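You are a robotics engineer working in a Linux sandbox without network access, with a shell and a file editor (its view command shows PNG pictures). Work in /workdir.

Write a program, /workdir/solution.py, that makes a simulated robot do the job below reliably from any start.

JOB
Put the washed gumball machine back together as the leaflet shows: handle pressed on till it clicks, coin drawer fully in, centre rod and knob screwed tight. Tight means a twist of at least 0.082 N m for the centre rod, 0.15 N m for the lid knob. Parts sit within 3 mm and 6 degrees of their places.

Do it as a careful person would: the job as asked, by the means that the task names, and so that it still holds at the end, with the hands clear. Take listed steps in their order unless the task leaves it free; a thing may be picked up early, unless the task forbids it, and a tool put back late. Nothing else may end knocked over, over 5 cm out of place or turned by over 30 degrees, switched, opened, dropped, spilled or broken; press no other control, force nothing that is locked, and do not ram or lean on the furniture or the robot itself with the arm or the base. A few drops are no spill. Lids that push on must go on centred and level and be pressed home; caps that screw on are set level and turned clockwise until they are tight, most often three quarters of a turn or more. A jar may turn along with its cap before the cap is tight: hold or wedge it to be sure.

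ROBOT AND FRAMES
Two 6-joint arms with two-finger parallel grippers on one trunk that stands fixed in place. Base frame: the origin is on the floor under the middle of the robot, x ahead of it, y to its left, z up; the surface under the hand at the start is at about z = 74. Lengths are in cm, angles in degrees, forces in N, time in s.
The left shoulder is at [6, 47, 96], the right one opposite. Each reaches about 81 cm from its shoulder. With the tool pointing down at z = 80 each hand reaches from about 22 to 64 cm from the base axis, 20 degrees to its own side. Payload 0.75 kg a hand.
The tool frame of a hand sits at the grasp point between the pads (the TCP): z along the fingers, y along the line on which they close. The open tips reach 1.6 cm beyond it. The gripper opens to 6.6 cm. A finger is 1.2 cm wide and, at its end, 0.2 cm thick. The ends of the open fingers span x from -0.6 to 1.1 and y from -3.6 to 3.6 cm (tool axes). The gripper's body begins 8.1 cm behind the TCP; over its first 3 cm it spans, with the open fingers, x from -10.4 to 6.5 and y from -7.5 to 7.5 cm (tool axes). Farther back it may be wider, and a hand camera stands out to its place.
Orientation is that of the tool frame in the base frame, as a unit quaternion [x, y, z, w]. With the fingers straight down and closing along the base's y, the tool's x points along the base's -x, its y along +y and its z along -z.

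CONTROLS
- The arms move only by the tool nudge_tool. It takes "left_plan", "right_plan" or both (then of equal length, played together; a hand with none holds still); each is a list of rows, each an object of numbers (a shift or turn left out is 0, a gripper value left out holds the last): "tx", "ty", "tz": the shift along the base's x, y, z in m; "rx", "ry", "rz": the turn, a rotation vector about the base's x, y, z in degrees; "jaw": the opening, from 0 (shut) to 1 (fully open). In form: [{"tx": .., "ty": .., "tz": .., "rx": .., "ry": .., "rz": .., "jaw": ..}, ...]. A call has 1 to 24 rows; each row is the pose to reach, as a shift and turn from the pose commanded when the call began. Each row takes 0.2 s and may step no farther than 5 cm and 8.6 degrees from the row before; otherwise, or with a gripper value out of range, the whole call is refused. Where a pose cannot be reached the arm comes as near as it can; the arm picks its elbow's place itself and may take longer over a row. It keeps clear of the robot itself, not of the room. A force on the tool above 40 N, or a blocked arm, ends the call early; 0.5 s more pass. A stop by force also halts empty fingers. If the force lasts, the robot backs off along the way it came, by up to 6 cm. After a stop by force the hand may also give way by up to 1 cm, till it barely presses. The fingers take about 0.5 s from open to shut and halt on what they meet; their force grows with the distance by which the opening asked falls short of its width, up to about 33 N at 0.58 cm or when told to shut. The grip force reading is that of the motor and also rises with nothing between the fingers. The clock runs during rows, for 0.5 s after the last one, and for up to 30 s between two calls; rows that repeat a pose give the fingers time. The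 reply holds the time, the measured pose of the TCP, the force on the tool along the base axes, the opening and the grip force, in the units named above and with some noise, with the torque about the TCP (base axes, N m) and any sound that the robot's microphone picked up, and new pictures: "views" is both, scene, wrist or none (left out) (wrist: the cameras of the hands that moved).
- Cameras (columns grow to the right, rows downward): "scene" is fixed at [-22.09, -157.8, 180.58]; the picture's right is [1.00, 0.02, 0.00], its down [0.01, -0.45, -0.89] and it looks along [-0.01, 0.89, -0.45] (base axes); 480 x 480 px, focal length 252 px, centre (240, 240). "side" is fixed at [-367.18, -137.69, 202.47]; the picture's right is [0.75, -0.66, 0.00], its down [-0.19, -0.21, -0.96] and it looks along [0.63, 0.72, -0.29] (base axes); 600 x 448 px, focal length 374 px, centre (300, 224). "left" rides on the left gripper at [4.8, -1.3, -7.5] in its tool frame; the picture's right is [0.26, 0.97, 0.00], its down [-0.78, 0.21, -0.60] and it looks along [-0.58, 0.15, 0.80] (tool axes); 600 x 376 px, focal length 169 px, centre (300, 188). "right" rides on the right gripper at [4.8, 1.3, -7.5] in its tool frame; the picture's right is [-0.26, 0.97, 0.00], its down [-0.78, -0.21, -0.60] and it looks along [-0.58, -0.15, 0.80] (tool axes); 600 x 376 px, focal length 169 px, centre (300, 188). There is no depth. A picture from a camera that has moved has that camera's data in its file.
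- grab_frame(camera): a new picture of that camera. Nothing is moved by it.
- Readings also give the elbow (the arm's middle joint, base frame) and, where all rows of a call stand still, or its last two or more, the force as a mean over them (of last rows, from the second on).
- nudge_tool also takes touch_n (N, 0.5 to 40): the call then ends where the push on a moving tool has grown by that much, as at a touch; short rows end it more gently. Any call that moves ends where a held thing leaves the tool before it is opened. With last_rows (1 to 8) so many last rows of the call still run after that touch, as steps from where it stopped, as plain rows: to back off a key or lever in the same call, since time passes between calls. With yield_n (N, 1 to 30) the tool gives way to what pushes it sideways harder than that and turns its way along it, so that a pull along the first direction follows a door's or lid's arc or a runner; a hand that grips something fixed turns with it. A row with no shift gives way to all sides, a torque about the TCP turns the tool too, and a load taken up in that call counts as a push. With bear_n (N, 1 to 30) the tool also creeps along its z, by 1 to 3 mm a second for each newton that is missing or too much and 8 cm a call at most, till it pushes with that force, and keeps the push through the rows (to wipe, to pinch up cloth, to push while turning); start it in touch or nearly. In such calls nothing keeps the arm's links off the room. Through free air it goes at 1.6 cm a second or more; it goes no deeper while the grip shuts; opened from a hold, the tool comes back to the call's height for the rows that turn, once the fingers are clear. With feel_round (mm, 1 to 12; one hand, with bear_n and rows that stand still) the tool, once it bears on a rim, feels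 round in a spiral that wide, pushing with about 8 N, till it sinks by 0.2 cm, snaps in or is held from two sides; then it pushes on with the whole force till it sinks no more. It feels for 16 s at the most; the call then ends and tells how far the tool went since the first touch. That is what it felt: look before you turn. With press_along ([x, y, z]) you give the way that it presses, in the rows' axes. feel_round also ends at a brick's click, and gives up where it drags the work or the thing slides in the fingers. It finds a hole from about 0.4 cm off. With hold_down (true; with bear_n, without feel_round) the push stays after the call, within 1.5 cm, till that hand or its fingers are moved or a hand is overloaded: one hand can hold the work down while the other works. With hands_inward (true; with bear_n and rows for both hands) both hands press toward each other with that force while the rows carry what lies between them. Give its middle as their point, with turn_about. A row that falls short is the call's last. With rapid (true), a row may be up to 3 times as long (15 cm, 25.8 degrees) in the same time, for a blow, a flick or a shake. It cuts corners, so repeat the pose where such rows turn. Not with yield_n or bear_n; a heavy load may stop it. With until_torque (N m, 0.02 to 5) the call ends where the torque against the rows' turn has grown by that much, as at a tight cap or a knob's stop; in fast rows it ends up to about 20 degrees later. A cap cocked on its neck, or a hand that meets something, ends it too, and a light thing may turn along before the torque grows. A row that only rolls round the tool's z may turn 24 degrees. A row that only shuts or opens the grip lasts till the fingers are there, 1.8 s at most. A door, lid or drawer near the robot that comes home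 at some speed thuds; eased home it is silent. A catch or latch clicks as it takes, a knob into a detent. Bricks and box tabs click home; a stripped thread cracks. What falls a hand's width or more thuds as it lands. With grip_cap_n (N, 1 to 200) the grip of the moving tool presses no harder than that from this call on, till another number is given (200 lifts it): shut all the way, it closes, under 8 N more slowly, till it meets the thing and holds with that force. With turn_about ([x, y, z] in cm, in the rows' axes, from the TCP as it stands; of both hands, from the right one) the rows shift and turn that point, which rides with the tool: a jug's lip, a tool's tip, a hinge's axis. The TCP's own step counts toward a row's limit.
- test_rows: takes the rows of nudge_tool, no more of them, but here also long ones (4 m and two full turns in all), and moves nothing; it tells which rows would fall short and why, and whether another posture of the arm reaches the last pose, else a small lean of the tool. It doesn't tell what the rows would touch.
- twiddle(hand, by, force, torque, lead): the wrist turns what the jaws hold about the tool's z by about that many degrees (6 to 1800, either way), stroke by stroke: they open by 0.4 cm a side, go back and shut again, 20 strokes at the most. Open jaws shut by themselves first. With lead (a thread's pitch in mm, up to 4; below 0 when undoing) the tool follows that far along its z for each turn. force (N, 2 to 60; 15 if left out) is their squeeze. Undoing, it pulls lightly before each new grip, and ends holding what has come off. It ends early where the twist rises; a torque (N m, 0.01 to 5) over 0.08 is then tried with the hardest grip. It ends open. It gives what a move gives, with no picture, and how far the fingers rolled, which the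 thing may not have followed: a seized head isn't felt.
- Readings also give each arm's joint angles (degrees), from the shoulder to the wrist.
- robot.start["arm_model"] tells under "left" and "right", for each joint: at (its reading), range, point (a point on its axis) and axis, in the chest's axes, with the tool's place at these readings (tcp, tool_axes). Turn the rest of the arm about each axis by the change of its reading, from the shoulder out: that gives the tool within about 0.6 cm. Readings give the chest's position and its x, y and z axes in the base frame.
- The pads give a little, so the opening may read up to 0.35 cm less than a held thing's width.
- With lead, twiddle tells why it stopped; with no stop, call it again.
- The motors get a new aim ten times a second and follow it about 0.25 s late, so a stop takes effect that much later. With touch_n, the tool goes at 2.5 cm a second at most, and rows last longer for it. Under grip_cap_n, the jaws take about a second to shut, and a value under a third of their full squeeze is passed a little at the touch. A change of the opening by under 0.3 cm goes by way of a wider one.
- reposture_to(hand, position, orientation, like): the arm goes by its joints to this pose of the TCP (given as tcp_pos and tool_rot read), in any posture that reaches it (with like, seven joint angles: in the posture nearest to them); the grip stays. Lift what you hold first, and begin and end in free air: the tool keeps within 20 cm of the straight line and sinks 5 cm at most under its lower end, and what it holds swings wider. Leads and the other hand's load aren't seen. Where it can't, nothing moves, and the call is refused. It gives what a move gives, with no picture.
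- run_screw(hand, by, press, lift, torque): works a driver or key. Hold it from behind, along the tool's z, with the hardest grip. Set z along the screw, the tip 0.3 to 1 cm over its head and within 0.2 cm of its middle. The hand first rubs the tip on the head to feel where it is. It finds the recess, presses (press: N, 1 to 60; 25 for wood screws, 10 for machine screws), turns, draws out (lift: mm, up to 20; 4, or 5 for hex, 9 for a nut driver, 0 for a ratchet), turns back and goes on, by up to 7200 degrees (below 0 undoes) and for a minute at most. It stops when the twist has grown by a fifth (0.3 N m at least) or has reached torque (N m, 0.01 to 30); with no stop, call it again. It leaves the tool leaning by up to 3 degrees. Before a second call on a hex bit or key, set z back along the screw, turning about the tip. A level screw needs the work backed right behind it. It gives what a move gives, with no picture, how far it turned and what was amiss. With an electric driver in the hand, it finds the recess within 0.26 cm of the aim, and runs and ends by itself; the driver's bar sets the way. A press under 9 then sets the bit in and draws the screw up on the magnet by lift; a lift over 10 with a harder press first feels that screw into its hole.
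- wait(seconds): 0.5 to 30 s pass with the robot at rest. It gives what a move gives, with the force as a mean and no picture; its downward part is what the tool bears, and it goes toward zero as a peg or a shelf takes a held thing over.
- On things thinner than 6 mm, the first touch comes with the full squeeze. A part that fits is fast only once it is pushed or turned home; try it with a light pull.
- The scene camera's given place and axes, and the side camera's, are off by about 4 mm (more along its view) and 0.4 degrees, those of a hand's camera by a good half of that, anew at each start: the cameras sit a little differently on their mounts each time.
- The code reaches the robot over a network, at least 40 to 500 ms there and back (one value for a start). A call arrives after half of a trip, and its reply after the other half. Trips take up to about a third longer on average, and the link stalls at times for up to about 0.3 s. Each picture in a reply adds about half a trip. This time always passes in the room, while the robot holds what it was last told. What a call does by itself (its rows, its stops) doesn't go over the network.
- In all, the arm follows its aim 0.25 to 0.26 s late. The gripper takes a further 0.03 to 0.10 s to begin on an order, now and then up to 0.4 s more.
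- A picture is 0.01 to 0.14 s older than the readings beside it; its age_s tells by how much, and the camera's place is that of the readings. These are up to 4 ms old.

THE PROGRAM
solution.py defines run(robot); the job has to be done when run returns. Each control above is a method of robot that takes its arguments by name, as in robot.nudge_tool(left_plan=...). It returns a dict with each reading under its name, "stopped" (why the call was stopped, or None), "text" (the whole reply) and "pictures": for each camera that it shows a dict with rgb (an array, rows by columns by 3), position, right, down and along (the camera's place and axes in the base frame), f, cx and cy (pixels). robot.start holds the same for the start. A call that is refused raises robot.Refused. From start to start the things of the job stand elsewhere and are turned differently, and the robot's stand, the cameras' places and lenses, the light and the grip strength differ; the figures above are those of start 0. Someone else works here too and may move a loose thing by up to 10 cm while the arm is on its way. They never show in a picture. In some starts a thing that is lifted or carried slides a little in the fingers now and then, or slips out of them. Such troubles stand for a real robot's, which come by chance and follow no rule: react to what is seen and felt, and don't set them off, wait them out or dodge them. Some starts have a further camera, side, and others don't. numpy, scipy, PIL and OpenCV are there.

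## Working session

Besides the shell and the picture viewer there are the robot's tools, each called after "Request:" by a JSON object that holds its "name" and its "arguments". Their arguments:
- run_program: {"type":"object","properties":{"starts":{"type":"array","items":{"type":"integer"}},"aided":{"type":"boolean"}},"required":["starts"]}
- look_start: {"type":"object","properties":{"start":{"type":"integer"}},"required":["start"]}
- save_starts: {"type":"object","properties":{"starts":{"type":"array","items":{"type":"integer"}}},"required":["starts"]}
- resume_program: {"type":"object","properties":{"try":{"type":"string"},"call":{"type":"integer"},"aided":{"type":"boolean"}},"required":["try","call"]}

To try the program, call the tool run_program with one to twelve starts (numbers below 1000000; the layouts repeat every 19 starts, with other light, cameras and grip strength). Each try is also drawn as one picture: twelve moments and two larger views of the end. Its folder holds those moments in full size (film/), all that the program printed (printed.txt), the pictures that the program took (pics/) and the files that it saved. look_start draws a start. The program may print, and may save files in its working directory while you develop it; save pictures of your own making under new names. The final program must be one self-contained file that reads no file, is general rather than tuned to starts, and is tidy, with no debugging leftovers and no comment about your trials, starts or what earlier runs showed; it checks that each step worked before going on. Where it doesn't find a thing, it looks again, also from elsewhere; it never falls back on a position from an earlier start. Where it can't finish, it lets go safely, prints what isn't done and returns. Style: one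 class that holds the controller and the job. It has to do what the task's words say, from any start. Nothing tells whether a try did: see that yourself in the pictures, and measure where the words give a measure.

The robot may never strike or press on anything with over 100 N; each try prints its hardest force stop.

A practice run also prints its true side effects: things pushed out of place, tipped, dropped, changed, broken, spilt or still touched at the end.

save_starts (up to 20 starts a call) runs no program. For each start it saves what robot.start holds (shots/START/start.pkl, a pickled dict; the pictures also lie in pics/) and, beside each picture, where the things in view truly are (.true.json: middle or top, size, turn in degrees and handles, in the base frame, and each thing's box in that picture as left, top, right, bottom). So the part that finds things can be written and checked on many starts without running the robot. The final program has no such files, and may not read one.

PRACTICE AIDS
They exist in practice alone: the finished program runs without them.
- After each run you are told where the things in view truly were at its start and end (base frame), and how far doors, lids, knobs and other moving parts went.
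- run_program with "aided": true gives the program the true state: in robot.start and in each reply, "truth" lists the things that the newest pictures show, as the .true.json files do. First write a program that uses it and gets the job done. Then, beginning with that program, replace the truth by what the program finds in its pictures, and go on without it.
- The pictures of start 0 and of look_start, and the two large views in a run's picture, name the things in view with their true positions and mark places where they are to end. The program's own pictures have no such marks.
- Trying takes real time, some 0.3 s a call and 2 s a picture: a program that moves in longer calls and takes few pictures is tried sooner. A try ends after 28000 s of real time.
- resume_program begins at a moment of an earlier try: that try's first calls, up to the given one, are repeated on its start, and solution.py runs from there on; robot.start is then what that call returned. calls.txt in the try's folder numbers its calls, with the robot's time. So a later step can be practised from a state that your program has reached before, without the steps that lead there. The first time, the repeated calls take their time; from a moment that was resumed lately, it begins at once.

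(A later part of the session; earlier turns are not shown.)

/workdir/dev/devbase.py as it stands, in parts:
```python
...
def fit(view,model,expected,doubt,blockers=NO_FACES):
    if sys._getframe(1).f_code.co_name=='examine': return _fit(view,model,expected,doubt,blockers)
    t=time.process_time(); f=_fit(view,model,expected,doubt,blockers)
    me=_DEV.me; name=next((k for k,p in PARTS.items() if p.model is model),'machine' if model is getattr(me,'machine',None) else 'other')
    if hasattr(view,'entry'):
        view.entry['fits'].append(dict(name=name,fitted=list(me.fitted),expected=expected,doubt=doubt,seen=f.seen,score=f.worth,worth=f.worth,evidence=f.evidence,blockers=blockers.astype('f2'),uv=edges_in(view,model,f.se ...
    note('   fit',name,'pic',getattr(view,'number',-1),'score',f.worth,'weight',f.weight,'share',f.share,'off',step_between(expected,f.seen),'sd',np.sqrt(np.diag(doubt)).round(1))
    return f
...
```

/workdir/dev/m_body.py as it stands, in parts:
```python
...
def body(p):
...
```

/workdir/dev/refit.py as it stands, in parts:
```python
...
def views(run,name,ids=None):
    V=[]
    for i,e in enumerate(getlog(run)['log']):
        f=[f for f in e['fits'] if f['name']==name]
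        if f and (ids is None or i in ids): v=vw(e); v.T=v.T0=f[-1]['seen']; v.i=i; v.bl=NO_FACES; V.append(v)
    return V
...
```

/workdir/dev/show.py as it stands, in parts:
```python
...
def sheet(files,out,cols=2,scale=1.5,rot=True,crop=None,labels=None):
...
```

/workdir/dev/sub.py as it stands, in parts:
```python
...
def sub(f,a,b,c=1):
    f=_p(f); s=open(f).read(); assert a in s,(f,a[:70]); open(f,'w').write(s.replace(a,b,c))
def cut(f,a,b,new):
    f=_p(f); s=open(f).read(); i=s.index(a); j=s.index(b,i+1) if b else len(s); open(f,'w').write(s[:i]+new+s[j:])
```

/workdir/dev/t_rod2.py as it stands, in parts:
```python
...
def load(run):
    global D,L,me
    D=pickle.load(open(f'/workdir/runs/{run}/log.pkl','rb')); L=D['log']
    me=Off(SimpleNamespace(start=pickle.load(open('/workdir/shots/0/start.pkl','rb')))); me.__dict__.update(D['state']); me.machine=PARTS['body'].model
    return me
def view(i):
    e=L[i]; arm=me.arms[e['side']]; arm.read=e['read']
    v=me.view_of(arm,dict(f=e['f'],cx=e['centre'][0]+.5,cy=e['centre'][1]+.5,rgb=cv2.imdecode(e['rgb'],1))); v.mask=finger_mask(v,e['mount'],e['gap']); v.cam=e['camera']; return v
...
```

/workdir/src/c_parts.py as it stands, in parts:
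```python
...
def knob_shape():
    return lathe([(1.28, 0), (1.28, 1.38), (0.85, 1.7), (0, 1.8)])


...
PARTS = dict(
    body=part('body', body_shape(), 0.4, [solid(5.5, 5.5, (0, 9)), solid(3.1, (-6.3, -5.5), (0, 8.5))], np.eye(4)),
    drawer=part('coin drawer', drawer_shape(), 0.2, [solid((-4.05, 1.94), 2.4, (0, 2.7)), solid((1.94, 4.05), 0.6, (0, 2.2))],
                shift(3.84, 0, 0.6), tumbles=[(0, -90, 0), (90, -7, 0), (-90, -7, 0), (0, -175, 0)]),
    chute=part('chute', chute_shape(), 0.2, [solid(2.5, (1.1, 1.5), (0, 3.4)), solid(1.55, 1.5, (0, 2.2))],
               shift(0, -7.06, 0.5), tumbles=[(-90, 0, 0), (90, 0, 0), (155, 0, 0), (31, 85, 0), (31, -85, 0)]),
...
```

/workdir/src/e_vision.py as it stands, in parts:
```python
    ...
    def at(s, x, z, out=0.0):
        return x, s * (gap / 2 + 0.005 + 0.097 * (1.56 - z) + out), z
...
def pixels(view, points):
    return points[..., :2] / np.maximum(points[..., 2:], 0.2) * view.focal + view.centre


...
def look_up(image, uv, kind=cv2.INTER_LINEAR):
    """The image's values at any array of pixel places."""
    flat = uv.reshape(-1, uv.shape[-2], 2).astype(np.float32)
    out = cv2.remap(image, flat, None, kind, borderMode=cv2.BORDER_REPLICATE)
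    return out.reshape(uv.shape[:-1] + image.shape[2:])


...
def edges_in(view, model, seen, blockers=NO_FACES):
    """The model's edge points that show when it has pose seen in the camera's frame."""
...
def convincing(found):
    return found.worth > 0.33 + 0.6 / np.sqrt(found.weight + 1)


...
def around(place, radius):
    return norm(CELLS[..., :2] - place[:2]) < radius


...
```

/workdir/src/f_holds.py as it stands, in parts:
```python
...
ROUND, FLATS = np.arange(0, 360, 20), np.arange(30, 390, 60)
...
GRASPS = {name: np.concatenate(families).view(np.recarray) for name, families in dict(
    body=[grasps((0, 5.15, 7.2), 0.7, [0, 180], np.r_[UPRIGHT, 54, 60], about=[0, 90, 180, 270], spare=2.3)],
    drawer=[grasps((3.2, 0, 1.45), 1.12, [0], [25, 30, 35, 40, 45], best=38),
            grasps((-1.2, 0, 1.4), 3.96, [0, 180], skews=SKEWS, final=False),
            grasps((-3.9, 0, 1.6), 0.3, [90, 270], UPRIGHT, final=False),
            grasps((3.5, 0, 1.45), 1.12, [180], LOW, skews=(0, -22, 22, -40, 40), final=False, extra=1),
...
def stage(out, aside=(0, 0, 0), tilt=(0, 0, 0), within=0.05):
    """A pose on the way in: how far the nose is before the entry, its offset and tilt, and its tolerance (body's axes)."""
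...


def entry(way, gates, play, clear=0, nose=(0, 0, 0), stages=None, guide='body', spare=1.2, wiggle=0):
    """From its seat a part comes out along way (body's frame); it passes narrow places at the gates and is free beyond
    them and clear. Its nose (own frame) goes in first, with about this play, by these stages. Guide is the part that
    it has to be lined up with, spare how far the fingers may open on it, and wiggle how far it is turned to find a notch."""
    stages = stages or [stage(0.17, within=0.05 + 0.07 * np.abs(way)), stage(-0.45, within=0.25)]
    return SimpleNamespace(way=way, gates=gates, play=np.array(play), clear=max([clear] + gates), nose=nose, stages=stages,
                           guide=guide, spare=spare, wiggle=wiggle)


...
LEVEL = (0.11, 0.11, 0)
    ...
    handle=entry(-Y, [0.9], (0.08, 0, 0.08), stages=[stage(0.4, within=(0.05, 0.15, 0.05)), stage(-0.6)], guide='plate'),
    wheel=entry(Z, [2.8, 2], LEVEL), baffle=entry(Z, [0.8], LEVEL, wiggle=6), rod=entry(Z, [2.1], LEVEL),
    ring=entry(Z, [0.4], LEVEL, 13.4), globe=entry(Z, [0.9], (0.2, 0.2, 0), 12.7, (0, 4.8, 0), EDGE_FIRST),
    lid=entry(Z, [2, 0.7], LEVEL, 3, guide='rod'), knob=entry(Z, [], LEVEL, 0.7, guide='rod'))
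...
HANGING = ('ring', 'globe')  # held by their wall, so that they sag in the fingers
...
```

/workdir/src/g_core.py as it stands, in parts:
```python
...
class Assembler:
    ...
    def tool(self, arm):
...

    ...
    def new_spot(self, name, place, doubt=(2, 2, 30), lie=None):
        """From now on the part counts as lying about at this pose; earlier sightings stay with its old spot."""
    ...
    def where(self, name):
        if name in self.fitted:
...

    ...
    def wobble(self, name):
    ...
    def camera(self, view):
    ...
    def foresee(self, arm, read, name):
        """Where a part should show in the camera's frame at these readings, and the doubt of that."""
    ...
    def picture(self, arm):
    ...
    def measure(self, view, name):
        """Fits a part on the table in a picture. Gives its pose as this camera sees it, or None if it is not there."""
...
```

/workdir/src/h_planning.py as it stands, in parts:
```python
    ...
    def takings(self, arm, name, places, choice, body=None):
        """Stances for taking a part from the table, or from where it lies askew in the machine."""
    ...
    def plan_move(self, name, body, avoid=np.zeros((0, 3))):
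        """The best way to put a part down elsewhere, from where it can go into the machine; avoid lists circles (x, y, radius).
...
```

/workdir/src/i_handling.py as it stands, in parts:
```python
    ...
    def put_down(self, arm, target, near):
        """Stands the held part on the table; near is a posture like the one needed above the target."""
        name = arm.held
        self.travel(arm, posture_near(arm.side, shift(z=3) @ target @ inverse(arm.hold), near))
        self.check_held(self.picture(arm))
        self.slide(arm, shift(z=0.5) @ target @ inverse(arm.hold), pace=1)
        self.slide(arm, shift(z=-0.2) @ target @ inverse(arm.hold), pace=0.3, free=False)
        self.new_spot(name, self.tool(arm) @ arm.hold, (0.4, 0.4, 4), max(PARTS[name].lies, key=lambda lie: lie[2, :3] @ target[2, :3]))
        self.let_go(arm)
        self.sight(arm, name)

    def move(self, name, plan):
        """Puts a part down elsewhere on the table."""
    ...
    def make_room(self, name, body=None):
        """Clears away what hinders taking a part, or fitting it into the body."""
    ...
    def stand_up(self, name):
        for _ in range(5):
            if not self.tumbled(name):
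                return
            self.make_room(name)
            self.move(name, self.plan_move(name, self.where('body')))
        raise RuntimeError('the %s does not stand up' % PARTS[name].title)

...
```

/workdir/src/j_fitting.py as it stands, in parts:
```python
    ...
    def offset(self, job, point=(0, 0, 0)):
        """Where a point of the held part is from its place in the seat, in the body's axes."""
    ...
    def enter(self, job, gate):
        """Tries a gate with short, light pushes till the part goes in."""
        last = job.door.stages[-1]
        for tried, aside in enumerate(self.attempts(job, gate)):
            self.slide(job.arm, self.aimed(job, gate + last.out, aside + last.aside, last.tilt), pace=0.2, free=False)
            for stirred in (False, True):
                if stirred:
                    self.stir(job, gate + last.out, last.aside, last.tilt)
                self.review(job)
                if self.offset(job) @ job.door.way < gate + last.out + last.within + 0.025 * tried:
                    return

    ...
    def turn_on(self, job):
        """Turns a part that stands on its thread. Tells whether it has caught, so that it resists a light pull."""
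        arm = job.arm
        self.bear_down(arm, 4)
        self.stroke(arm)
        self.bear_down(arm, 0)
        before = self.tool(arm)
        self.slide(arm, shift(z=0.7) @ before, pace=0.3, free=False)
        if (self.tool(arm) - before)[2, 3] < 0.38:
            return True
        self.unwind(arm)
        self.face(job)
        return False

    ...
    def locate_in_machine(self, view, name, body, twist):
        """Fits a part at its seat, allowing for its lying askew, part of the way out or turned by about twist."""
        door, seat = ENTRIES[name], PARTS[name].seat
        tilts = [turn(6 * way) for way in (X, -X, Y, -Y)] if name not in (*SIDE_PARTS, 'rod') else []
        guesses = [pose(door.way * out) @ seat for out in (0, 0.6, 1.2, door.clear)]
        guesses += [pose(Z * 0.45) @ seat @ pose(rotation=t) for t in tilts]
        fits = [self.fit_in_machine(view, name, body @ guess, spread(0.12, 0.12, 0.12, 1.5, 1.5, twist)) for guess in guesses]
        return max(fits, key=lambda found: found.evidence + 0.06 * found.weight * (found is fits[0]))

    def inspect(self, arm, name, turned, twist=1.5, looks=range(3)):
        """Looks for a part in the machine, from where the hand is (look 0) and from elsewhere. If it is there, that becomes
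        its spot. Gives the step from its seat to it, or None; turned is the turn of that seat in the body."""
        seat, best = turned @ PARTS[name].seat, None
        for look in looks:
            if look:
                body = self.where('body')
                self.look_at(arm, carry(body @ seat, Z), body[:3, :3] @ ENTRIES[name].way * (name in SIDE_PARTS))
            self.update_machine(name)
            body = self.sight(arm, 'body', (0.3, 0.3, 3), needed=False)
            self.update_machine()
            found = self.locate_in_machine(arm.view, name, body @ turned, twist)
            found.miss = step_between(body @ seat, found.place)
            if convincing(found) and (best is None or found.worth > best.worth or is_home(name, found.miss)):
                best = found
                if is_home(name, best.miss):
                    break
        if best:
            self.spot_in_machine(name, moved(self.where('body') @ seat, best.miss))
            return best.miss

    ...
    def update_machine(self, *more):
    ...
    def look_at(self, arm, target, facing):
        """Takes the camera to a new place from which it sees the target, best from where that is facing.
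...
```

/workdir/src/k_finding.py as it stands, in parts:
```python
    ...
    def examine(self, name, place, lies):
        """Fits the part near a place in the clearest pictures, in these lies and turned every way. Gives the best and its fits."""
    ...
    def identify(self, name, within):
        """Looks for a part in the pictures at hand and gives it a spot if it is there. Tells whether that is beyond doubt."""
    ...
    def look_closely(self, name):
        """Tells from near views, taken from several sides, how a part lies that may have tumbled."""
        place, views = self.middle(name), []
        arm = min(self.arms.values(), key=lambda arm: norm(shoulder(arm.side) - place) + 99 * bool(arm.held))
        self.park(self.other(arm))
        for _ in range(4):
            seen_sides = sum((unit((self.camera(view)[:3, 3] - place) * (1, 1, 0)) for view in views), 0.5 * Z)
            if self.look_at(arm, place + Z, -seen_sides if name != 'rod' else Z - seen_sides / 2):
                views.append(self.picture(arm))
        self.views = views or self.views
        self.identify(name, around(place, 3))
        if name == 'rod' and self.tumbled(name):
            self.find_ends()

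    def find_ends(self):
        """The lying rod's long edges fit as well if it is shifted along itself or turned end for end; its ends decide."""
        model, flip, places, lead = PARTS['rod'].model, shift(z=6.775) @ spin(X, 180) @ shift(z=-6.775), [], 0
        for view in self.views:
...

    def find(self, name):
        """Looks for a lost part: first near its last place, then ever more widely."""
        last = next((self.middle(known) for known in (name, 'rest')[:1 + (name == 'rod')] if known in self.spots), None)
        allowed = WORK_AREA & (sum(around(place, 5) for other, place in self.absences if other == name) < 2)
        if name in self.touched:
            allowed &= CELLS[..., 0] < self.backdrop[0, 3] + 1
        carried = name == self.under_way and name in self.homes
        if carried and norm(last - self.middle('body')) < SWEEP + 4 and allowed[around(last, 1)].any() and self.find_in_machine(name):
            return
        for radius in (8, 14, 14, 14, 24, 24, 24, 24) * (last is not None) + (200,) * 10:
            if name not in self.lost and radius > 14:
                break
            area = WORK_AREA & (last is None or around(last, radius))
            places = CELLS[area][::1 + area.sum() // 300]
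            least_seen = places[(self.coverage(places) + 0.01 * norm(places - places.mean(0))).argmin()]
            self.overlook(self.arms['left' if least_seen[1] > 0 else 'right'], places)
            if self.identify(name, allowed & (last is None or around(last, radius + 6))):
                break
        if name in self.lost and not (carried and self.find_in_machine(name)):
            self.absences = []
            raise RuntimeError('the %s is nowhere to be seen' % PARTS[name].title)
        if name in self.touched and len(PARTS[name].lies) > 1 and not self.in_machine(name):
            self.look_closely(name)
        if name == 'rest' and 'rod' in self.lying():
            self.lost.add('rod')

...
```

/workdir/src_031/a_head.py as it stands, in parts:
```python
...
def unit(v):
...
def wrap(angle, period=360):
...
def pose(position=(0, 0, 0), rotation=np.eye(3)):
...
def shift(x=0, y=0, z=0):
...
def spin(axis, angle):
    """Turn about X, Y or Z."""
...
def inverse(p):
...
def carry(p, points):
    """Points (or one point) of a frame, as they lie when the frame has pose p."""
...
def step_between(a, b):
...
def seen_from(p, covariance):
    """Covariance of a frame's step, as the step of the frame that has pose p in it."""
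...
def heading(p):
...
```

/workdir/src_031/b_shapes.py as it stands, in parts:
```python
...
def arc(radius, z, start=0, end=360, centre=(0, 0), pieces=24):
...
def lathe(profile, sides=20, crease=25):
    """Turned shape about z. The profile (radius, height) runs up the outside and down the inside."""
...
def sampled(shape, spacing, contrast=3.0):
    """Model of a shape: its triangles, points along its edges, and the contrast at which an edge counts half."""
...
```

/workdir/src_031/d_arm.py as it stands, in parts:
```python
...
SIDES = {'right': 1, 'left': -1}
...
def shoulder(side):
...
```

View /tmp/a.png

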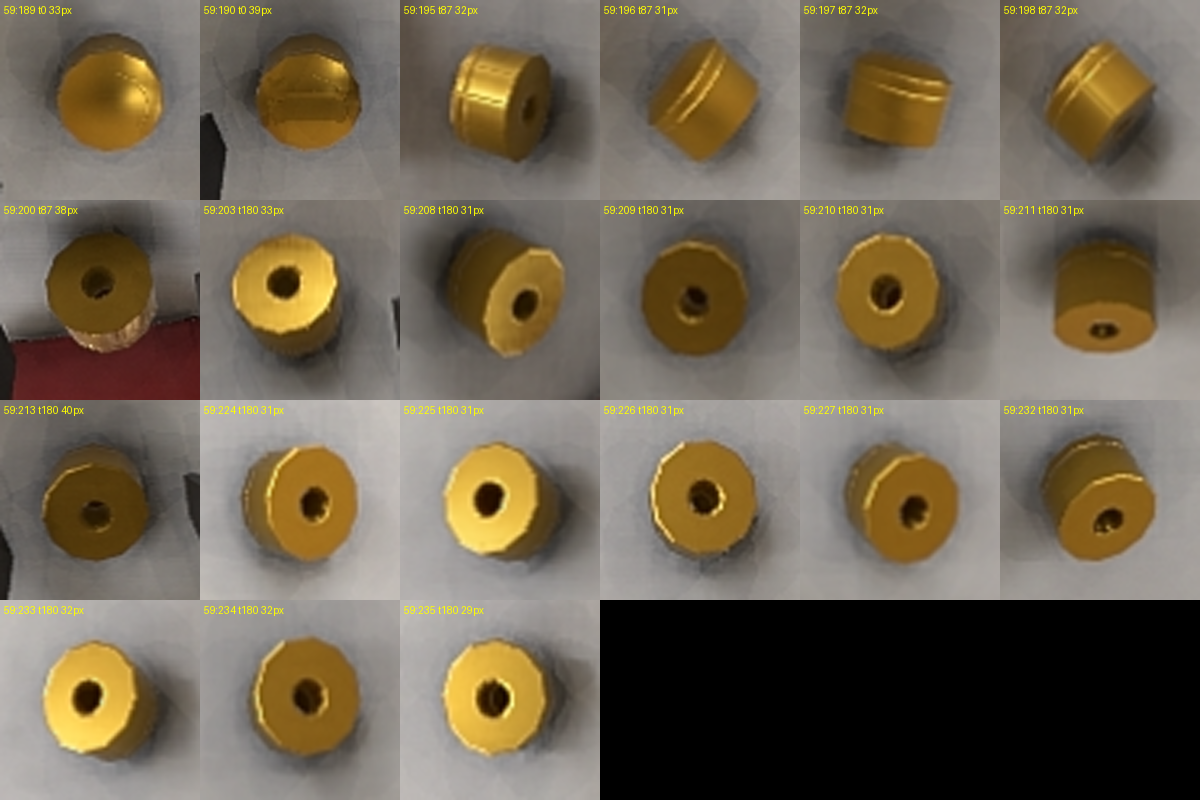

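```bash
cd /workdir && sed -n '/^def lathe/,/^def join/p' src/b_shapes.py; cat > dev/t_knob.py <<'E'
exec(open('/workdir/dev/t_rod2.py').read().split("if __name__")[0])
def test(prof):
  if prof: PARTS['knob'].model=sampled(lathe(prof),.15,3.0)
  for run,ids,c,truth in(('034_start59',(195,196,197,198),(43.6,-13.7),'side -132'),('034_start59',(192,193,194),(43.6,-13.7),'side -132'),('034_start59',(208,209,210,211),(38.9,-19.3),'2'),('034_start59',(224,225,226,227),(58.2,-4.4),'2'),('034_start59',(232,233,234,235),(58.3,-4.5),'2'),('034_start59',(266,267,268,269),(37.9,-21.4),'2'),('034_start59',(205,206,207),(38.9,-19.3),'2'),('033_start2',(51,52,53,54),(28.3,15.2),'2'),('034_start59',(189,190),None,'0'),('033_start2',(64,),(35.6,7.6),'0')):
    me=load(run); me.views=[view(i) for i in ids]; me.lost={'knob'}; me.touched.add('knob'); me.fitted=[n for n in me.fitted if n!='knob']
    if c is None: c=np.array(L[ids[0]]['truth']['knob']['centre'][:2])-(.45,.5)
    out=[]
    for lies in ([PARTS['knob'].lies[k]] for k in range(3)):
        r=me.examine('knob',np.array(c),lies); out.append('%.0f/%.2f@%.0f'%(r.evidence,r.worth,wrap(r.angle)))
    print(ids,truth,out)
test(None); print()
test([(0.36,0.6),(0.36,0),(1.28, 0), (1.28, 1.38), (0.85, 1.7), (0, 1.8)]); print()
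test([(0.36,0.6),(0.36,0),(1.28, 0), (1.28, 1.38), (1.1, 1.62), (0, 1.8)])
E
OMP_NUM_THREADS=1 python dev/t_knob.py
```

```text
def lathe(profile, sides=20, crease=25):
    """Turned shape about z. The profile (radius, height) runs up the outside and down the inside."""
    profile = np.array(profile, float)
    along = unit(np.diff(profile, axis=0))
    normals = np.c_[along[:, 1], -along[:, 0]]
    a = np.linspace(0, 2 * np.pi, sides + 1)
    rings = [np.c_[r * np.cos(a), r * np.sin(a), np.full(sides + 1, z)] for r, z in profile]
    faces, edges = [], []
    for k, n in enumerate(normals):
        p, q = rings[k], rings[k + 1]
        faces += [np.stack([p[:-1], p[1:], q[1:]], 1), np.stack([p[:-1], q[1:], q[:-1]], 1)]
        if n[0] > 0.3:
            edges += [segment(p[0], q[0], (n[0], 0, n[1]), Z, r, profile[k:k + 2, 0]) for r in (-1, -2)]
    for k, (r, z) in enumerate(profile):
        before, after = normals[max(k - 1, 0)], normals[min(k, len(normals) - 1)]
        soft = SOFT * (0 < k < len(normals) and before @ after > np.cos(np.radians(crease)))
        inset = soft * unit(before + after)
        ring = arc(r - inset[0], z - inset[1], pieces=12 if r < 0.95 else 20 if r < 2.5 else 40)
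        for p, q in zip(ring, ring[1:]) if r > 0 else ():
            out = unit((p + q) * (1, 1, 0))
            edges.append(segment(p, q, out * before[0] + Z * before[1], out * after[0] + Z * after[1], soft))
    return np.concatenate(faces), np.array(edges)


def sampled(shape, spacing, contrast=3.0):
    """Model of a shape: its triangles, points along its edges, and the contrast at which an edge counts half."""
    faces, s = shape
    length = norm(s[:, 3:6] - s[:, 0:3])
    count = np.maximum(1, np.round(length / spacing)).astype(int) if np.isscalar(spacing) else spacing
    part = np.concatenate([(np.arange(n) + 0.5) / n for n in count])[:, None]
    s = np.repeat(s, count, 0)
    faces = faces[norm(np.cross(faces[:, 1] - faces[:, 0], faces[:, 2] - faces[:, 0])) > 1e-6]
    return dict(faces=faces, point=s[:, 0:3] + part * (s[:, 3:6] - s[:, 0:3]), along=unit(s[:, 3:6] - s[:, 0:3]),
                n1=s[:, 6:9], n2=s[:, 9:12], rounding=s[:, 12], count=count, spacing=np.repeat(length / count, count),
                radius=s[:, 13] + part[:, 0] * (s[:, 14] - s[:, 13]), contrast=contrast)


def outline(model, eye):
    """Edge points as seen from eye: place, direction, which way is outward and whether they face it."""
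    p, t, n1, n2, r = (model[k] for k in ('point', 'along', 'n1', 'n2', 'rounding'))
    sight = eye - p
    front1, front2 = ((n * sight).sum(1) + 1e-9 > np.maximum(r, 0) for n in (n1, n2))
    border, facing = front1 != front2, front1 | front2
    graze = unit(np.cross(t, sight))
    graze *= np.sign((graze * (n1 + n2)).sum(1))[:, None]
    out = np.where(border[:, None], graze, unit(n1 + n2))
    p, t = p + np.maximum(r, 0)[:, None] * out, t.copy()
    facing &= border | (r < SOFT)
    turned = r < 0
    if turned.any():
        axis, radial, radius = n2[turned], unit(n1[turned] - n2[turned] * dot(n1, n2)[turned, None]), model['radius'][turned]
        centre = p[turned] - radial * radius[:, None]
        rise, slope = dot(eye - centre, axis), dot(n1, n2)[turned]
        toward = eye - centre - axis * rise[:, None]
        cosine = (radius - rise * slope / np.sqrt(1 - slope ** 2)) / np.maximum(norm(toward), 1e-6)
        a = ((2 * r[turned] + 3) * np.arccos(np.clip(cosine, -1, 1)))[:, None]
        side = unit(toward) * np.cos(a) + np.cross(axis, unit(toward)) * np.sin(a)
        p[turned] = centre + side * radius[:, None]
        t[turned] = side * dot(t[turned], radial)[:, None] + axis * dot(t[turned], axis)[:, None]
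        out[turned] = side * np.sqrt(1 - slope ** 2)[:, None] + axis * slope[:, None]
        facing[turned] = np.abs(cosine) < 0.99
    return p, t, out, facing


def hidden(points, faces, slack):
    """Which points lie behind a triangle; both are in the camera's frame."""
    a, b, c = faces[:, 0], faces[:, 1], faces[:, 2]
    volume = (a * np.cross(b, c)).sum(1)
    a, b, c, volume = (v[volume < 0] for v in (a, b, c, volume))
    rays = unit(points).astype(np.float32)
    u, v, w = (rays @ np.cross(p, q).T.astype(np.float32) for p, q in ((a, b), (b, c), (c, a)))
    limit = (norm(points) - slack).astype(np.float32)[:, None]
    return ((u <= 0) & (v <= 0) & (w <= 0) & ((u + v + w) * limit < volume.astype(np.float32))).any(1)

(195, 196, 197, 198) side -132 ['16/0.38@0', '34/0.63@48', '6/0.40@93']
(192, 193, 194) side -132 ['16/0.48@-0', '19/0.63@-133', '5/0.45@120']
(208, 209, 210, 211) 2 ['36/0.52@-1', '20/0.51@-151', '28/0.72@-56']
(224, 225, 226, 227) 2 ['37/0.52@1', '14/0.45@-158', '30/0.75@-59']
(232, 233, 234, 235) 2 ['33/0.50@0', '17/0.49@-151', '27/0.75@178']
(266, 267, 268, 269) 2 ['33/0.49@2', '20/0.49@-155', '25/0.73@119']
(205, 206, 207) 2 ['15/0.51@1', '10/0.50@161', '10/0.62@-119']
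(51, 52, 53, 54) 2 ['35/0.52@-0', '24/0.53@149', '40/0.78@60']
(189, 190) 0 ['41/0.61@1', '11/0.46@119', '25/0.73@-62']
(64,) 0 ['20/0.59@5', '7/0.42@-137', '12/0.64@-91']

(195, 196, 197, 198) side -132 ['16/0.38@0', '35/0.61@49', '17/0.45@-29']
(192, 193, 194) side -132 ['16/0.48@-0', '20/0.64@-134', '16/0.54@-89']
(208, 209, 210, 211) 2 ['36/0.52@-1', '19/0.46@-153', '57/0.74@-180']
(224, 225, 226, 227) 2 ['37/0.52@1', '11/0.41@-93', '64/0.79@33']
(232, 233, 234, 235) 2 ['33/0.50@0', '14/0.43@-149', '55/0.74@179']
(266, 267, 268, 269) 2 ['33/0.49@2', '18/0.45@-155', '48/0.71@-2']
(205, 206, 207) 2 ['15/0.51@1', '11/0.49@-6', '23/0.74@30']
(51, 52, 53, 54) 2 ['35/0.52@-0', '27/0.50@150', '65/0.79@-28']
(189, 190) 0 ['41/0.61@1', '14/0.45@92', '36/0.65@63']
(64,) 0 ['20/0.59@5', '10/0.48@23', '16/0.59@-121']

(195, 196, 197, 198) side -132 ['13/0.38@2', '44/0.66@-132', '17/0.45@-29']
(192, 193, 194) side -132 ['13/0.47@2', '19/0.63@-132', '16/0.54@-89']
(208, 209, 210, 211) 2 ['33/0.51@0', '19/0.47@-153', '57/0.74@-89']
(224, 225, 226, 227) 2 ['35/0.53@1', '15/0.43@25', '64/0.79@33']
(232, 233, 234, 235) 2 ['33/0.51@-2', '14/0.43@177', '55/0.74@179']
(266, 267, 268, 269) 2 ['28/0.48@-0', '18/0.47@-122', '48/0.71@-2']
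(205, 206, 207) 2 ['18/0.62@0', '12/0.51@-7', '23/0.74@30']
(51, 52, 53, 54) 2 ['34/0.52@-0', '26/0.50@150', '66/0.80@-27']
(189, 190) 0 ['37/0.60@0', '16/0.46@-99', '36/0.65@63']
(64,) 0 ['18/0.58@-1', '9/0.45@23', '16/0.59@-121']
```

```bash
cd /workdir && sed -n '/    def new_spot/,/    def middle/p' src/g_core.py; sed -n '/^def look_up/,/^def fit/p' src/e_vision.py | head -90; grep -n -A6 "^def arc" src/b_shapes.py;  grep -n -A8 "def view_of" src/g_core.py
```

```text
    def new_spot(self, name, place, doubt=(2, 2, 30), lie=None):
        """From now on the part counts as lying about at this pose; earlier sightings stay with its old spot."""
        if lie is None:
            lie = self.spots[name].lie if name in self.spots else PARTS[name].lies[0]
        flat = place @ inverse(lie)
        values = [flat[0, 3], flat[1, 3], heading(flat)]
        self.spots[name] = SimpleNamespace(at=len(self.estimate) + np.arange(3), lie=lie)
        self.guess, self.estimate = np.r_[self.guess, values], np.r_[self.estimate, values]
        self.guess_doubt = np.r_[self.guess_doubt, doubt]
        self.covariance = np.pad(self.covariance, (0, 3))
        self.covariance[-3:, -3:] = np.diag(np.square(doubt))

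    def spot_in_machine(self, name, place):
        """Gives a part a spot at a pose that is not flat on the table."""
        self.new_spot(name, place, (0.2, 0.2, 3), spin(Z, -heading(place)) @ shift(*-place[:2, 3], -self.estimate[36]) @ place)

    def where(self, name):
        if name in self.fitted:
            return self.where('body') @ PARTS[name].seat
        x, y, angle = self.estimate[self.spots[name].at]
        return shift(x, y, self.estimate[36]) @ spin(Z, angle) @ self.spots[name].lie

    def middle(self, name):
def look_up(image, uv, kind=cv2.INTER_LINEAR):
    """The image's values at any array of pixel places."""
    flat = uv.reshape(-1, uv.shape[-2], 2).astype(np.float32)
    out = cv2.remap(image, flat, None, kind, borderMode=cv2.BORDER_REPLICATE)
    return out.reshape(uv.shape[:-1] + image.shape[2:])


def crowding(uv, normal, length):
    """How many model edges run through the picture at each edge point; together they count as one."""
    pairs = cKDTree(uv).query_pairs(7, output_type='ndarray')
    i, j = np.r_[pairs, pairs[:, ::-1]].T
    apart, reach = uv[i] - uv[j], np.clip(length[j], 1, 7)
    share = np.maximum(1 - np.abs(dot(apart, normal[j, ::-1] * (-1, 1))) / reach, 0) * np.minimum(length[j], 1)
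    share *= np.exp(-0.5 * (dot(apart, normal[j]) / 1.2) ** 2) * dot(normal[i], normal[j]) ** 2
    return np.maximum(np.minimum(length, 1) + np.bincount(i, share, len(uv)), 1)


def edges_in(view, model, seen, blockers=NO_FACES):
    """The model's edge points that show when it has pose seen in the camera's frame."""
    p, t, out, facing = outline(model, inverse(seen)[:3, 3])
    points = carry(seen, p)
    uv = pixels(view, points)
    show = np.flatnonzero(facing & (points[:, 2] > 1) & (look_up(view.mask, uv, cv2.INTER_NEAREST) == 0))
    faces = np.concatenate([carry(seen, model['faces']), blockers])
    show = show[~hidden(points[show], faces, 0.06 + 2.2 * np.maximum(model['rounding'][show], 0))]
    p, points, uv = p[show], points[show], uv[show]
    along = (pixels(view, points + 0.01 * t[show] @ seen[:3, :3].T) - uv) / 0.01
    normal = unit(along)[:, ::-1] * (-1, 1)
    pull = (np.c_[normal, -dot(normal, points[:, :2]) / points[:, 2]] * view.focal / points[:, 2:]) @ seen[:3, :3]
    sign = np.where(dot(pull, out[show]) < 0, -1, 1)[:, None]
    length = norm(along) * model['spacing'][show]
    return SimpleNamespace(uv=uv, normal=normal * sign, slope=np.c_[pull, np.radians(np.cross(p, pull))] * sign,
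                           weight=np.minimum(length / 4, 1) / crowding(uv, normal, length), contrast=model['contrast'],
                           share=len(show) / max(facing.sum(), 1))


def contrast_across(view, edges, offsets, width):
    """How fast the colour changes along each edge point's normal."""
    line = edges.uv[:, None] + offsets[:, None] * edges.normal[:, None]
    along = edges.normal[:, None, ::-1] * (-1, 1)
    colours = np.mean([look_up(view.image, line + k * along, cv2.INTER_CUBIC) for k in np.linspace(-width, width, 4)], 0)
    change = norm(np.gradient(colours, offsets, axis=1)) / 1.73 / edges.contrast
    return change * (look_up(view.mask, line, cv2.INTER_NEAREST) == 0)


def nearest_edges(view, edges, reach):
    """For each edge point, how far along its normal the picture has an edge, and how clear that is."""
    offsets = np.arange(-reach - 3, reach + 3.01, 0.5)
    change = contrast_across(view, edges, offsets, 1.5)
    peak = (change >= cv2.dilate(change, np.ones((1, 3)))) & (change > 0.45 * cv2.dilate(change, np.ones((1, 9))))
    peak &= np.abs(offsets) <= reach + 0.5
    best = (peak * change / (change + 2) * np.exp(-0.5 * (offsets / (0.6 * reach)) ** 2)).argmax(1).clip(1, len(offsets) - 2)
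    a, b, c = (change[np.arange(len(best)), best + k] for k in (-1, 0, 1))
    found = peak[np.arange(len(best)), best] & (a > 0) & (c > 0)
    return offsets[best] + found * 0.25 * (a - c) / np.minimum(a - 2 * b + c, -1e-6), found * b ** 2 / (b ** 2 + 1)


def rough_fit(view, model, seen, doubt, blockers):
    """Searches the whole range of doubt (a covariance) for the poses whose edges lie best on the picture's."""
    edges = edges_in(view, model, seen, blockers)
    if len(edges.uv) < 12:
        return [seen]
    values, vectors = np.linalg.eigh(doubt)
    root = vectors * np.sqrt(np.maximum(values, 0))
    keep = np.linspace(0, len(edges.uv) - 1, min(len(edges.uv), 220)).astype(int)
    slope, weight = (edges.slope @ root)[keep], edges.weight[keep] / edges.weight[keep].sum()
    scatter = np.percentile(norm(slope), 80)
    if scatter < 1:
        return [seen]
    reach = int(np.clip(3.5 * scatter, 6, 70))
    change = contrast_across(view, edges, np.arange(-reach, reach + 1.), 2.5)[keep]
    change = change ** 2 / (change ** 2 + 4)
    change -= 0.7 * cv2.blur(change, (13, 1))
    random = np.random.default_rng(0)
    tries = random.normal(size=(5000, 6)) * 1.2
    for blur in [b for b in (6, 4, 2.7, 1.8) if b < scatter / 2.5] + [1.2, 0.8, 0.6]:
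        soft = cv2.GaussianBlur(cv2.dilate(change, np.ones((1, 2 * int(blur) + 1))), (0, 0), sigmaX=blur, sigmaY=0.01)
        soft[:, [0, -1]] = 0
        at = np.clip(np.rint(tries @ slope.T).astype(int) + reach, 0, 2 * reach)
        best = tries[np.argsort(0.004 * dot(tries, tries) - soft[np.arange(len(keep)), at] @ weight)[:80]]
        nearby = np.linalg.cholesky(np.linalg.inv((slope.T * weight) @ slope / (0.45 * blur) ** 2 + 8 * np.eye(6)))
        tries = np.r_[best, np.repeat(best, 25, 0) + random.normal(size=(2000, 6)) @ nearby.T]
    rivals = [b for b in best if np.sqrt(((slope @ (b - best[0])) ** 2) @ weight) > 2]
    return [moved(seen, root @ b) for b in [best[0]] + rivals[:1]]


def judged(view, model, seen, blockers, penalty=0):
    """How well a pose agrees with the picture. Worth is the share of its edges that fit, less a penalty; evidence is
    their amount beyond chance, by which poses are compared."""
    edges = edges_in(view, model, seen, blockers)
42:def arc(radius, z, start=0, end=360, centre=(0, 0), pieces=24):
43-    a = np.radians(np.linspace(start, end, pieces + 1))
44-    r = radius / np.cos((a[1] - a[0]) / 2)
45-    return np.c_[centre[0] + r * np.cos(a), centre[1] + r * np.sin(a), np.full(len(a), z)]
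46-
47-
48-def prism(corners, z0, z1, side=0.0, top=0.0, foot=0.0):
276:    def view_of(self, arm, picture):
277-        return SimpleNamespace(side=arm.side, read=arm.read, focal=picture['f'],
278-                               centre=np.array([picture['cx'], picture['cy']]) - 0.5,
279-                               image=cv2.GaussianBlur(picture['rgb'].astype(np.float32), (0, 0), 0.6),
280-                               mask=np.zeros(picture['rgb'].shape[:2], np.uint8))
281-
282-    def find_mount(self, arm, picture):
283-        tool = inverse(given_pose(picture)) @ tool_at(arm.side, arm.read)
284-        arm.lens = self.view_of(arm, picture)
```

```bash
cd /workdir && cat > /tmp/e.py <<'E'
exec(open('/workdir/dev/sub.py').read())
sub('c_parts',"lathe([(1.28, 0), (1.28, 1.38), (0.85, 1.7), (0, 1.8)])","lathe([(0.36, 0.6), (0.36, 0), (1.28, 0), (1.28, 1.38), (0.85, 1.7), (0, 1.8)])")
sub('k_finding',"""            self.find_ends()

""","""            self.find_ends()
        if name == 'knob':
            self.find_hole()

""")
sub('k_finding',"""    def find(self, name):
""",'''    def find_hole(self):
        """The knob's outline hardly tells its ends apart; the dark hole in its underside does."""
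        flip, lead = shift(z=0.9) @ spin(Y, 180) @ shift(z=-0.9), 0
        for view in self.views:
            (seen,), (doubt,) = self.foresee(self.arms[view.side], view.read[None], 'knob')
            seen = fit(view, PARTS['knob'].model, seen, doubt + self.wobble('knob')).seen
            for sign, end in ((1, seen @ flip), (-1, seen)):
                facing, uv = unit(end[:3, 3]) @ end[:3, 2], pixels(view, carry(end, np.array([arc(0.12, 0), arc(0.75, 0)])))
                if facing > 0.3 and not look_up(view.mask, uv, cv2.INTER_NEAREST).any():
                    middle, rim = look_up(view.image, uv).mean(-1) + 5
                    lead += sign * facing * np.clip(np.log(np.percentile(rim, 20) / middle.mean()) - 0.15, -0.3, 0.4)
        if lead > 0:
            self.new_spot('knob', self.where('knob') @ flip, (0.3, 0.3, 6), nearest_lie('knob', self.where('knob') @ flip))

    def find(self, name):
''')
sub('i_handling',"max(PARTS[name].lies, key=lambda lie: lie[2, :3] @ target[2, :3]))","nearest_lie(name, target))")
sub('i_handling',"""                return
            self.make_room(name)
            self.move(name, self.plan_move""","""                return
            if name == 'knob' and self.where(name)[2, 2] < -0.9:  # it is round, so it may as well face the nearer arm
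                toward = min((shoulder(side) - self.middle(name) for side in SIDES), key=norm)
                self.new_spot(name, pose(self.middle(name)) @ spin(Z, np.degrees(np.arctan2(*toward[:2] * (1, -1)))) @ self.spots[name].lie,
                              (0.3, 0.3, 3))
            self.make_room(name)
            self.move(name, self.plan_move""")
s=open('/workdir/src/c_parts.py').read()
s=s.rstrip('\n')+'''


def nearest_lie(name, place):
    return max(PARTS[name].lies, key=lambda lie: lie[2, :3] @ place[2, :3])
'''
open('/workdir/src/c_parts.py','w').write(s)
# ring and baffle: the highest point of the rim decides
sub('f_holds',"guide='body', spare=1.2, wiggle=0):","guide='body', spare=1.2, wiggle=0, rim=0):")
sub('f_holds',"""it has to be lined up with, spare how far the fingers may open on it, and wiggle how far it is turned to find a notch.\"\"\"
    stages = stages or [stage(0.17, within=0.05 + 0.07 * np.abs(way)), stage(-0.45, within=0.25)]""","""it has to be lined up with, spare how far the fingers may open on it, wiggle how far it is turned to find a notch,
    and rim the radius of an edge that may catch on one side.\"\"\"
    stages = stages or [stage(0.17, within=0.05 + 0.07 * np.abs(way)), stage(-0.45, within=0.25 + 0.021 * rim)]""")
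sub('f_holds',"spare=spare, wiggle=wiggle)","spare=spare, wiggle=wiggle, rim=rim)")
sub('f_holds',"ring=entry(Z, [0.4], LEVEL, 13.4)","ring=entry(Z, [0.4], LEVEL, 13.4, rim=4.7)")
sub('f_holds',"LEVEL, wiggle=6)","LEVEL, wiggle=6, rim=4.6)")
sub('j_fitting',"""                if self.offset(job) @ job.door.way < gate""","""                if max(self.offset(job, point) @ job.door.way for point in arc(job.door.rim, 0)) < gate""")
sub('j_fitting',"""        guesses += [pose(Z * 0.45) @ seat @ pose(rotation=t) for t in tilts]
""","""        guesses += [pose(Z * 0.45) @ seat @ pose(rotation=t) for t in tilts]
        if name in ('ring', 'globe', 'lid'):  # slid aside, with that side up on the edge of its seat
            guesses += [spin(Z, angle) @ shift(aside, 0, 0.3) @ seat @ spin(Y, -3.5) @ spin(Z, -angle)
                        for aside in (0.5, 1.1) for angle in range(0, 360, 45)]
""")
sub('j_fitting',"""            if convincing(found) and (best is None""","""            if convincing(found) and found.worth > 0.42 * (name in HANGING) and (best is None""")
sub('j_fitting',"shift(z=0.7) @ before, pace=0.3","shift(z=0.6) @ before, pace=0.3")
sub('j_fitting',"[2, 3] < 0.38","[2, 3] < 0.34")
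E
python /tmp/e.py; cat > dev/t_knob.py <<'E'
exec(open('/workdir/dev/t_rod2.py').read().split("if __name__")[0])
src=open('/workdir/src/k_finding.py').read()
for run,ids,c,truth in(('034_start59',(195,196,197,198),(43.6,-13.7),'side -132'),('034_start59',(192,193,194),(43.6,-13.7),'side -132'),('034_start59',(208,209,210,211),(38.9,-19.3),'2'),('034_start59',(224,225,226,227),(58.2,-4.4),'2'),('034_start59',(232,233,234,235),(58.3,-4.5),'2'),('034_start59',(266,267,268,269),(37.9,-21.4),'2'),('034_start59',(205,206,207),(38.9,-19.3),'2'),('033_start2',(51,52,53,54),(28.3,15.2),'2'),('034_start59',(189,190),None,'0'),('033_start2',(64,),(35.6,7.6),'0')):
    me=load(run); me.views=[view(i) for i in ids]; me.lost={'knob'}; me.touched.add('knob'); me.fitted=[n for n in me.fitted if n!='knob']
    for s in me.spots.values(): pass
    if c is None: c=np.array(L[ids[0]]['truth']['knob']['centre'][:2])-(.45,.5)
    me.spots.pop('knob'); me.identify('knob',around(np.array(c),3))
    f=lambda:([k for k,l in enumerate(PARTS['knob'].lies) if l is me.spots['knob'].lie],round(me.estimate[me.spots['knob'].at[2]]))
    a=f(); me.find_hole(); b=f()
    W=me.where('knob')@shift(z=0.9)@spin(Y,180)@shift(z=-.9); me.new_spot('knob',W,(.3,.3,6),nearest_lie('knob',W)); me.find_hole()
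    print(ids,truth,a,b,f())
    if truth=='2' and 0:
        p=me.plan_move('knob',me.where('body')); print(p.cost,p.target[2,:3])
E
OMP_NUM_THREADS=1 python dev/t_knob.py
```

```text
(195, 196, 197, 198) side -132 ([1], -132) ([1], -132) ([1], 48)
(192, 193, 194) side -132 ([1], -134) ([1], -134) ([1], 46)
(208, 209, 210, 211) 2 ([2], -150) ([2], -150) ([2], -150)
(224, 225, 226, 227) 2 ([2], -59) ([2], -59) ([2], -59)
(232, 233, 234, 235) 2 ([2], -28) ([2], -28) ([2], -28)
(266, 267, 268, 269) 2 ([2], 88) ([2], 88) ([2], 88)
(205, 206, 207) 2 ([2], 121) ([2], 121) ([2], 121)
(51, 52, 53, 54) 2 ([2], -28) ([2], -28) ([2], -28)
(189, 190) 0 ([0], -2) ([0], -2) ([0], -2)
(64,) 0 ([0], 2) ([0], 2) ([0], 2)
```

```bash
cd /workdir && cat > /tmp/t.py <<'E'
exec(open('/workdir/dev/t_rod2.py').read().split("if __name__")[0])
ims=[]
for run,ids,c,a in(('034_start59',(192,193,194,195,196,197,198,199,200),(43.6,-13.7),-132),('034_start59',(192,193,194,195,196,197,198,199,200),(43.6,-13.7),48)):
    me=load(run); lie=PARTS['knob'].lies[1]; me.new_spot('knob',shift(*c,74)@spin(Z,a)@lie,(.3,.3,5),lie)
    flip=shift(z=0.9) @ spin(Y, 180) @ shift(z=-0.9)
    for i in ids:
        v=view(i); (seen,), (doubt,) = me.foresee(me.arms[v.side], v.read[None], 'knob')
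        F=fit(v, PARTS['knob'].model, seen, doubt + me.wobble('knob')); seen=F.seen; o=[]
        for sign, end in ((1, seen @ flip), (-1, seen)):
            facing, uv = unit(end[:3, 3]) @ end[:3, 2], pixels(v, carry(end, np.array([arc(0.12, 0), arc(0.75, 0)])))
            if facing>0:
                middle, rim = look_up(v.image, uv).mean(-1) + 5; o.append((sign,round(facing,2),round(float(np.log(np.percentile(rim, 20) / middle.mean())),2),round(float(np.log(np.median(rim) / middle.mean())),2),bool(look_up(v.mask, uv, cv2.INTER_NEAREST).any())))
        print(a,i,'%.2f'%F.worth,'%.1f'%F.evidence,o)
E
OMP_NUM_THREADS=1 python /tmp/t.py
```

```text
-132 192 0.72 6.4 [(-1, np.float64(0.05), -0.13, -0.03, False)]
-132 193 0.76 7.3 []
-132 194 0.72 7.6 [(1, np.float64(0.0), -0.0, 0.03, False)]
-132 195 0.80 20.5 [(-1, np.float64(0.41), 0.5, 0.57, False)]
-132 196 0.60 10.8 [(1, np.float64(0.1), -0.04, 0.01, False)]
-132 197 0.63 11.1 [(1, np.float64(0.01), -0.01, -0.0, False)]
-132 198 0.72 17.2 [(-1, np.float64(0.16), 0.18, 0.27, False)]
-132 199 0.82 24.2 [(-1, np.float64(0.83), 0.68, 0.86, False)]
-132 200 0.82 27.8 [(-1, np.float64(0.89), 0.59, 0.85, False)]
48 192 0.60 4.6 []
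48 193 0.69 6.0 [(-1, np.float64(0.01), -0.11, -0.01, False)]
48 194 0.66 6.1 [(-1, np.float64(0.01), -0.16, 0.03, False)]
48 195 0.69 16.3 [(1, np.float64(0.38), -0.12, 0.04, False)]
48 196 0.62 12.8 [(-1, np.float64(0.2), 0.02, 0.04, False)]
48 197 0.59 9.7 [(-1, np.float64(0.05), -0.16, -0.05, False)]
48 198 0.73 17.1 [(1, np.float64(0.15), 0.12, 0.26, False)]
48 199 0.62 17.2 [(1, np.float64(0.82), 0.23, 0.39, False)]
48 200 0.60 19.0 [(1, np.float64(0.89), 0.43, 0.69, False)]
```

```bash
cd /workdir && cat > /tmp/e.py <<'E'
exec(open('/workdir/dev/sub.py').read())
cut('k_finding',"    def find_hole(self):","    def find(self, name):",'''    def find_hole(self, arm):
        """The knob's outline hardly tells its ends apart; the dark hole in its underside does."""
        flip, lead, axis = shift(z=0.9) @ spin(Y, 180) @ shift(z=-0.9), 0, self.where('knob')[:3, 2]
        for side in (3, -3) * (abs(axis[2]) < 0.5).item():
            if self.look_at(arm, self.middle('knob') + Z, side * axis):
                self.views.append(self.picture(arm))
        for view, (sign, turned) in product(self.views, ((1, flip), (-1, np.eye(4)))):
            (seen,), (doubt,) = self.foresee(self.arms[view.side], view.read[None], 'knob')
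            seen = fit(view, PARTS['knob'].model, seen @ turned, seen_from(turned, doubt + self.wobble('knob'))).seen
            facing, uv = unit(seen[:3, 3]) @ seen[:3, 2], pixels(view, carry(seen, np.array([arc(0.12, 0), arc(0.75, 0)])))
            if facing > 0.3 and not look_up(view.mask, uv, cv2.INTER_NEAREST).any():
                middle, rim = look_up(view.image, uv).mean(-1) + 5
                lead += sign * facing * np.clip(np.log(np.percentile(rim, 20) / middle.mean()) - 0.2, -0.3, 0.4)
        if lead > 0:
            self.new_spot('knob', self.where('knob') @ flip, (0.3, 0.3, 6), nearest_lie('knob', self.where('knob') @ flip))

''')
sub('k_finding',"self.find_hole()","self.find_hole(arm)")
sub('k_finding',"for side in (3, -3) * (abs(axis[2]) < 0.5).item():","for side in (3, -3) if abs(axis[2]) < 0.5 else ():")
E
python /tmp/e.py; sed -i 's/me.find_hole()/me.find_hole(None)/g; s/^src=.*/Off.look_at=lambda *a:False/' dev/t_knob.py; OMP_NUM_THREADS=1 python dev/t_knob.py; cat dev/sub.py
cat > /tmp/t.py <<'E'
exec(open('/workdir/dev/t_rod2.py').read().split("if __name__")[0])
me=load('034_start59'); me.lost=set(); me.fitted=['drawer','chute','plate','handle','wheel','baffle','rod']; me.update_machine()
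for i in (139,140,141,142):
    v=view(i); t=time.time(); body=me.measure(v,'body'); body=me.where('body') if body is None else body
    f=me.locate_in_machine(v,'ring',body,1.5); print(i,f.worth,step_between(body@PARTS['ring'].seat,f.place),time.time()-t)
me.fitted=list(set(PARTS)-{'knob','body','rest'})
for c in ((58.3,-4.5),(41.6,-17.3),(37.7,-21.6),(50,25),(28,15),(62,-30)):
    me.new_spot('knob',shift(*c,74)@PARTS['knob'].lies[2],(.3,.3,3),PARTS['knob'].lies[2])
    def mv(n,p): print(c,p.cost,p.grasp.lean,p.target[2,:3],p.target[:2,3]); raise KeyError
    me.move=mv
    try: me.stand_up('knob')
    except KeyError: pass
E
OMP_NUM_THREADS=1 python /tmp/t.py
```

```text
(195, 196, 197, 198) side -132 ([1], -132) ([1], -132) ([1], -132)
(192, 193, 194) side -132 ([1], -134) ([1], -134) ([1], 46)
(208, 209, 210, 211) 2 ([2], -150) ([2], -150) ([2], -150)
(224, 225, 226, 227) 2 ([2], -59) ([2], -59) ([2], -59)
(232, 233, 234, 235) 2 ([2], -28) ([2], -28) ([2], -28)
(266, 267, 268, 269) 2 ([2], 88) ([2], 88) ([2], 88)
(205, 206, 207) 2 ([2], 121) ([2], 121) ([2], 121)
(51, 52, 53, 54) 2 ([2], -28) ([2], -28) ([2], -28)
(189, 190) 0 ([0], -2) ([0], -2) ([0], -2)
(64,) 0 ([0], 2) ([0], 2) ([0], 2)
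def _p(f): return '/workdir/'+f if '/' in f else '/workdir/src/%s.py'%f
def sub(f,a,b,c=1):
    f=_p(f); s=open(f).read(); assert a in s,(f,a[:70]); open(f,'w').write(s.replace(a,b,c))
def cut(f,a,b,new):
    f=_p(f); s=open(f).read(); i=s.index(a); j=s.index(b,i+1) if b else len(s); open(f,'w').write(s[:i]+new+s[j:])
139 0.5472282134910796 [ 0.61  0.76  0.24  4.69 -2.1   0.25] 2.737409830093384
140 0.5795921746786401 [-0.03 -0.91  0.25 -3.78 -0.07  0.1 ] 1.006559133529663
141 0.13945462987073703 [-0.32 -0.2  13.45  0.92 -1.3  -0.56] 0.3426017761230469
142 0.5542418459344021 [ 0.59  0.85  0.39  1.41 -3.57  0.  ] 2.7957067489624023
(58.3, -4.5) 21.6541447346581 120.0 [0. 1. 0.] [ 33.93 -32.04]
(41.6, -17.3) 18.775068883450263 120.0 [0. 1. 0.] [ 37.82 -36.64]
(37.7, -21.6) 18.57248992963801 135.0 [0. 1. 0.] [ 36.48 -38.81]
(50, 25) 18.72884709521663 120.0 [0. 1. 0.] [40.78 29.9 ]
(28, 15) 31.10722247427529 -180.0 [ 0.  0. -1.] [30.42 13.68]
(62, -30) 19.406602496771054 120.0 [0. 1. 0.] [ 44.77 -42.4 ]
```

```bash
cd /workdir && cat > /tmp/e.py <<'E'
exec(open('/workdir/dev/sub.py').read())
cut('i_handling',"            if name == 'knob' and self.where(name)[2, 2] < -0.9:","            self.make_room(name)","""            if name == 'knob' and self.where(name)[2, 2] < -0.9:  # it is round, so any side can be the one to end on top
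                places, grasp = self.where(name) @ spin(Z, ROUND), GRASPS[name][GRASPS[name].tool[:, 1, 2] < -0.6]
                cost = [self.takings(arm, name, places, grasp)[1].min(1) for arm in self.arms.values()]
                self.new_spot(name, places[np.min(cost, 0).argmin()], (0.3, 0.3, 3))
""")
E
python /tmp/e.py; cat >> /tmp/t.py <<'E'
me=load('034_start59'); me.lost=set(); me.fitted=['drawer','chute','plate','handle','wheel','baffle','rod']; me.update_machine(); ims=[]
for i in (139,140,141,142):
    v=view(i); b=me.measure(v,'body'); body=me.where('body') if b is None else b
    f=me.locate_in_machine(v,'ring',body,1.5); im=cv2.imdecode(L[i]['rgb'],1)
    for u in edges_in(v,PARTS['ring'].model,f.seen).uv: cv2.circle(im,tuple(np.round(u).astype(int)),0,(0,255,255))
    for u in edges_in(v,PARTS['body'].model,inverse(me.camera(v))@body).uv: cv2.circle(im,tuple(np.round(u).astype(int)),0,(0,255,0))
    print(b is None,heading(body),f.worth); ims.append(im)
sheet(ims,'/tmp/a.png',2,1,False)
E
OMP_NUM_THREADS=1 python /tmp/t.py
```

```text
139 0.5494774961325055 [ 0.61  0.76  0.24  4.68 -2.1   0.24] 3.4700064659118652
140 0.6621042073513728 [-0.04 -0.91  0.25 -3.78 -0.08  0.14] 0.9744446277618408
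141 -0.0013425140872091457 [-0.29 -0.22 13.45  0.56 -1.38 -0.38] 0.3158564567565918
142 0.556960901230726 [ 0.6   0.85  0.39  1.43 -3.5   0.08] 2.42812442779541
(58.3, -4.5) 17.198794817077406 135.0 [0. 1. 0.] [ 33.93 -32.04]
(41.6, -17.3) 15.655408696735169 135.0 [0. 1. 0.] [ 37.82 -36.64]
(37.7, -21.6) 15.387149712641973 135.0 [0. 1. 0.] [ 36.48 -38.81]
(50, 25) 15.696712062254598 135.0 [0. 1. 0.] [40.78 29.9 ]
(28, 15) 15.54842300826728 135.0 [0. 1. 0.] [31.37 36.76]
(62, -30) 16.333271172404583 135.0 [0. 1. 0.] [ 44.91 -40.92]
False -117.75615379530984 0.5494774961325055
False -117.3393855955431 0.6621042073513728
True -117.4544408491353 -0.0013425140872091457
False -117.0937525804922 0.556960901230726
```

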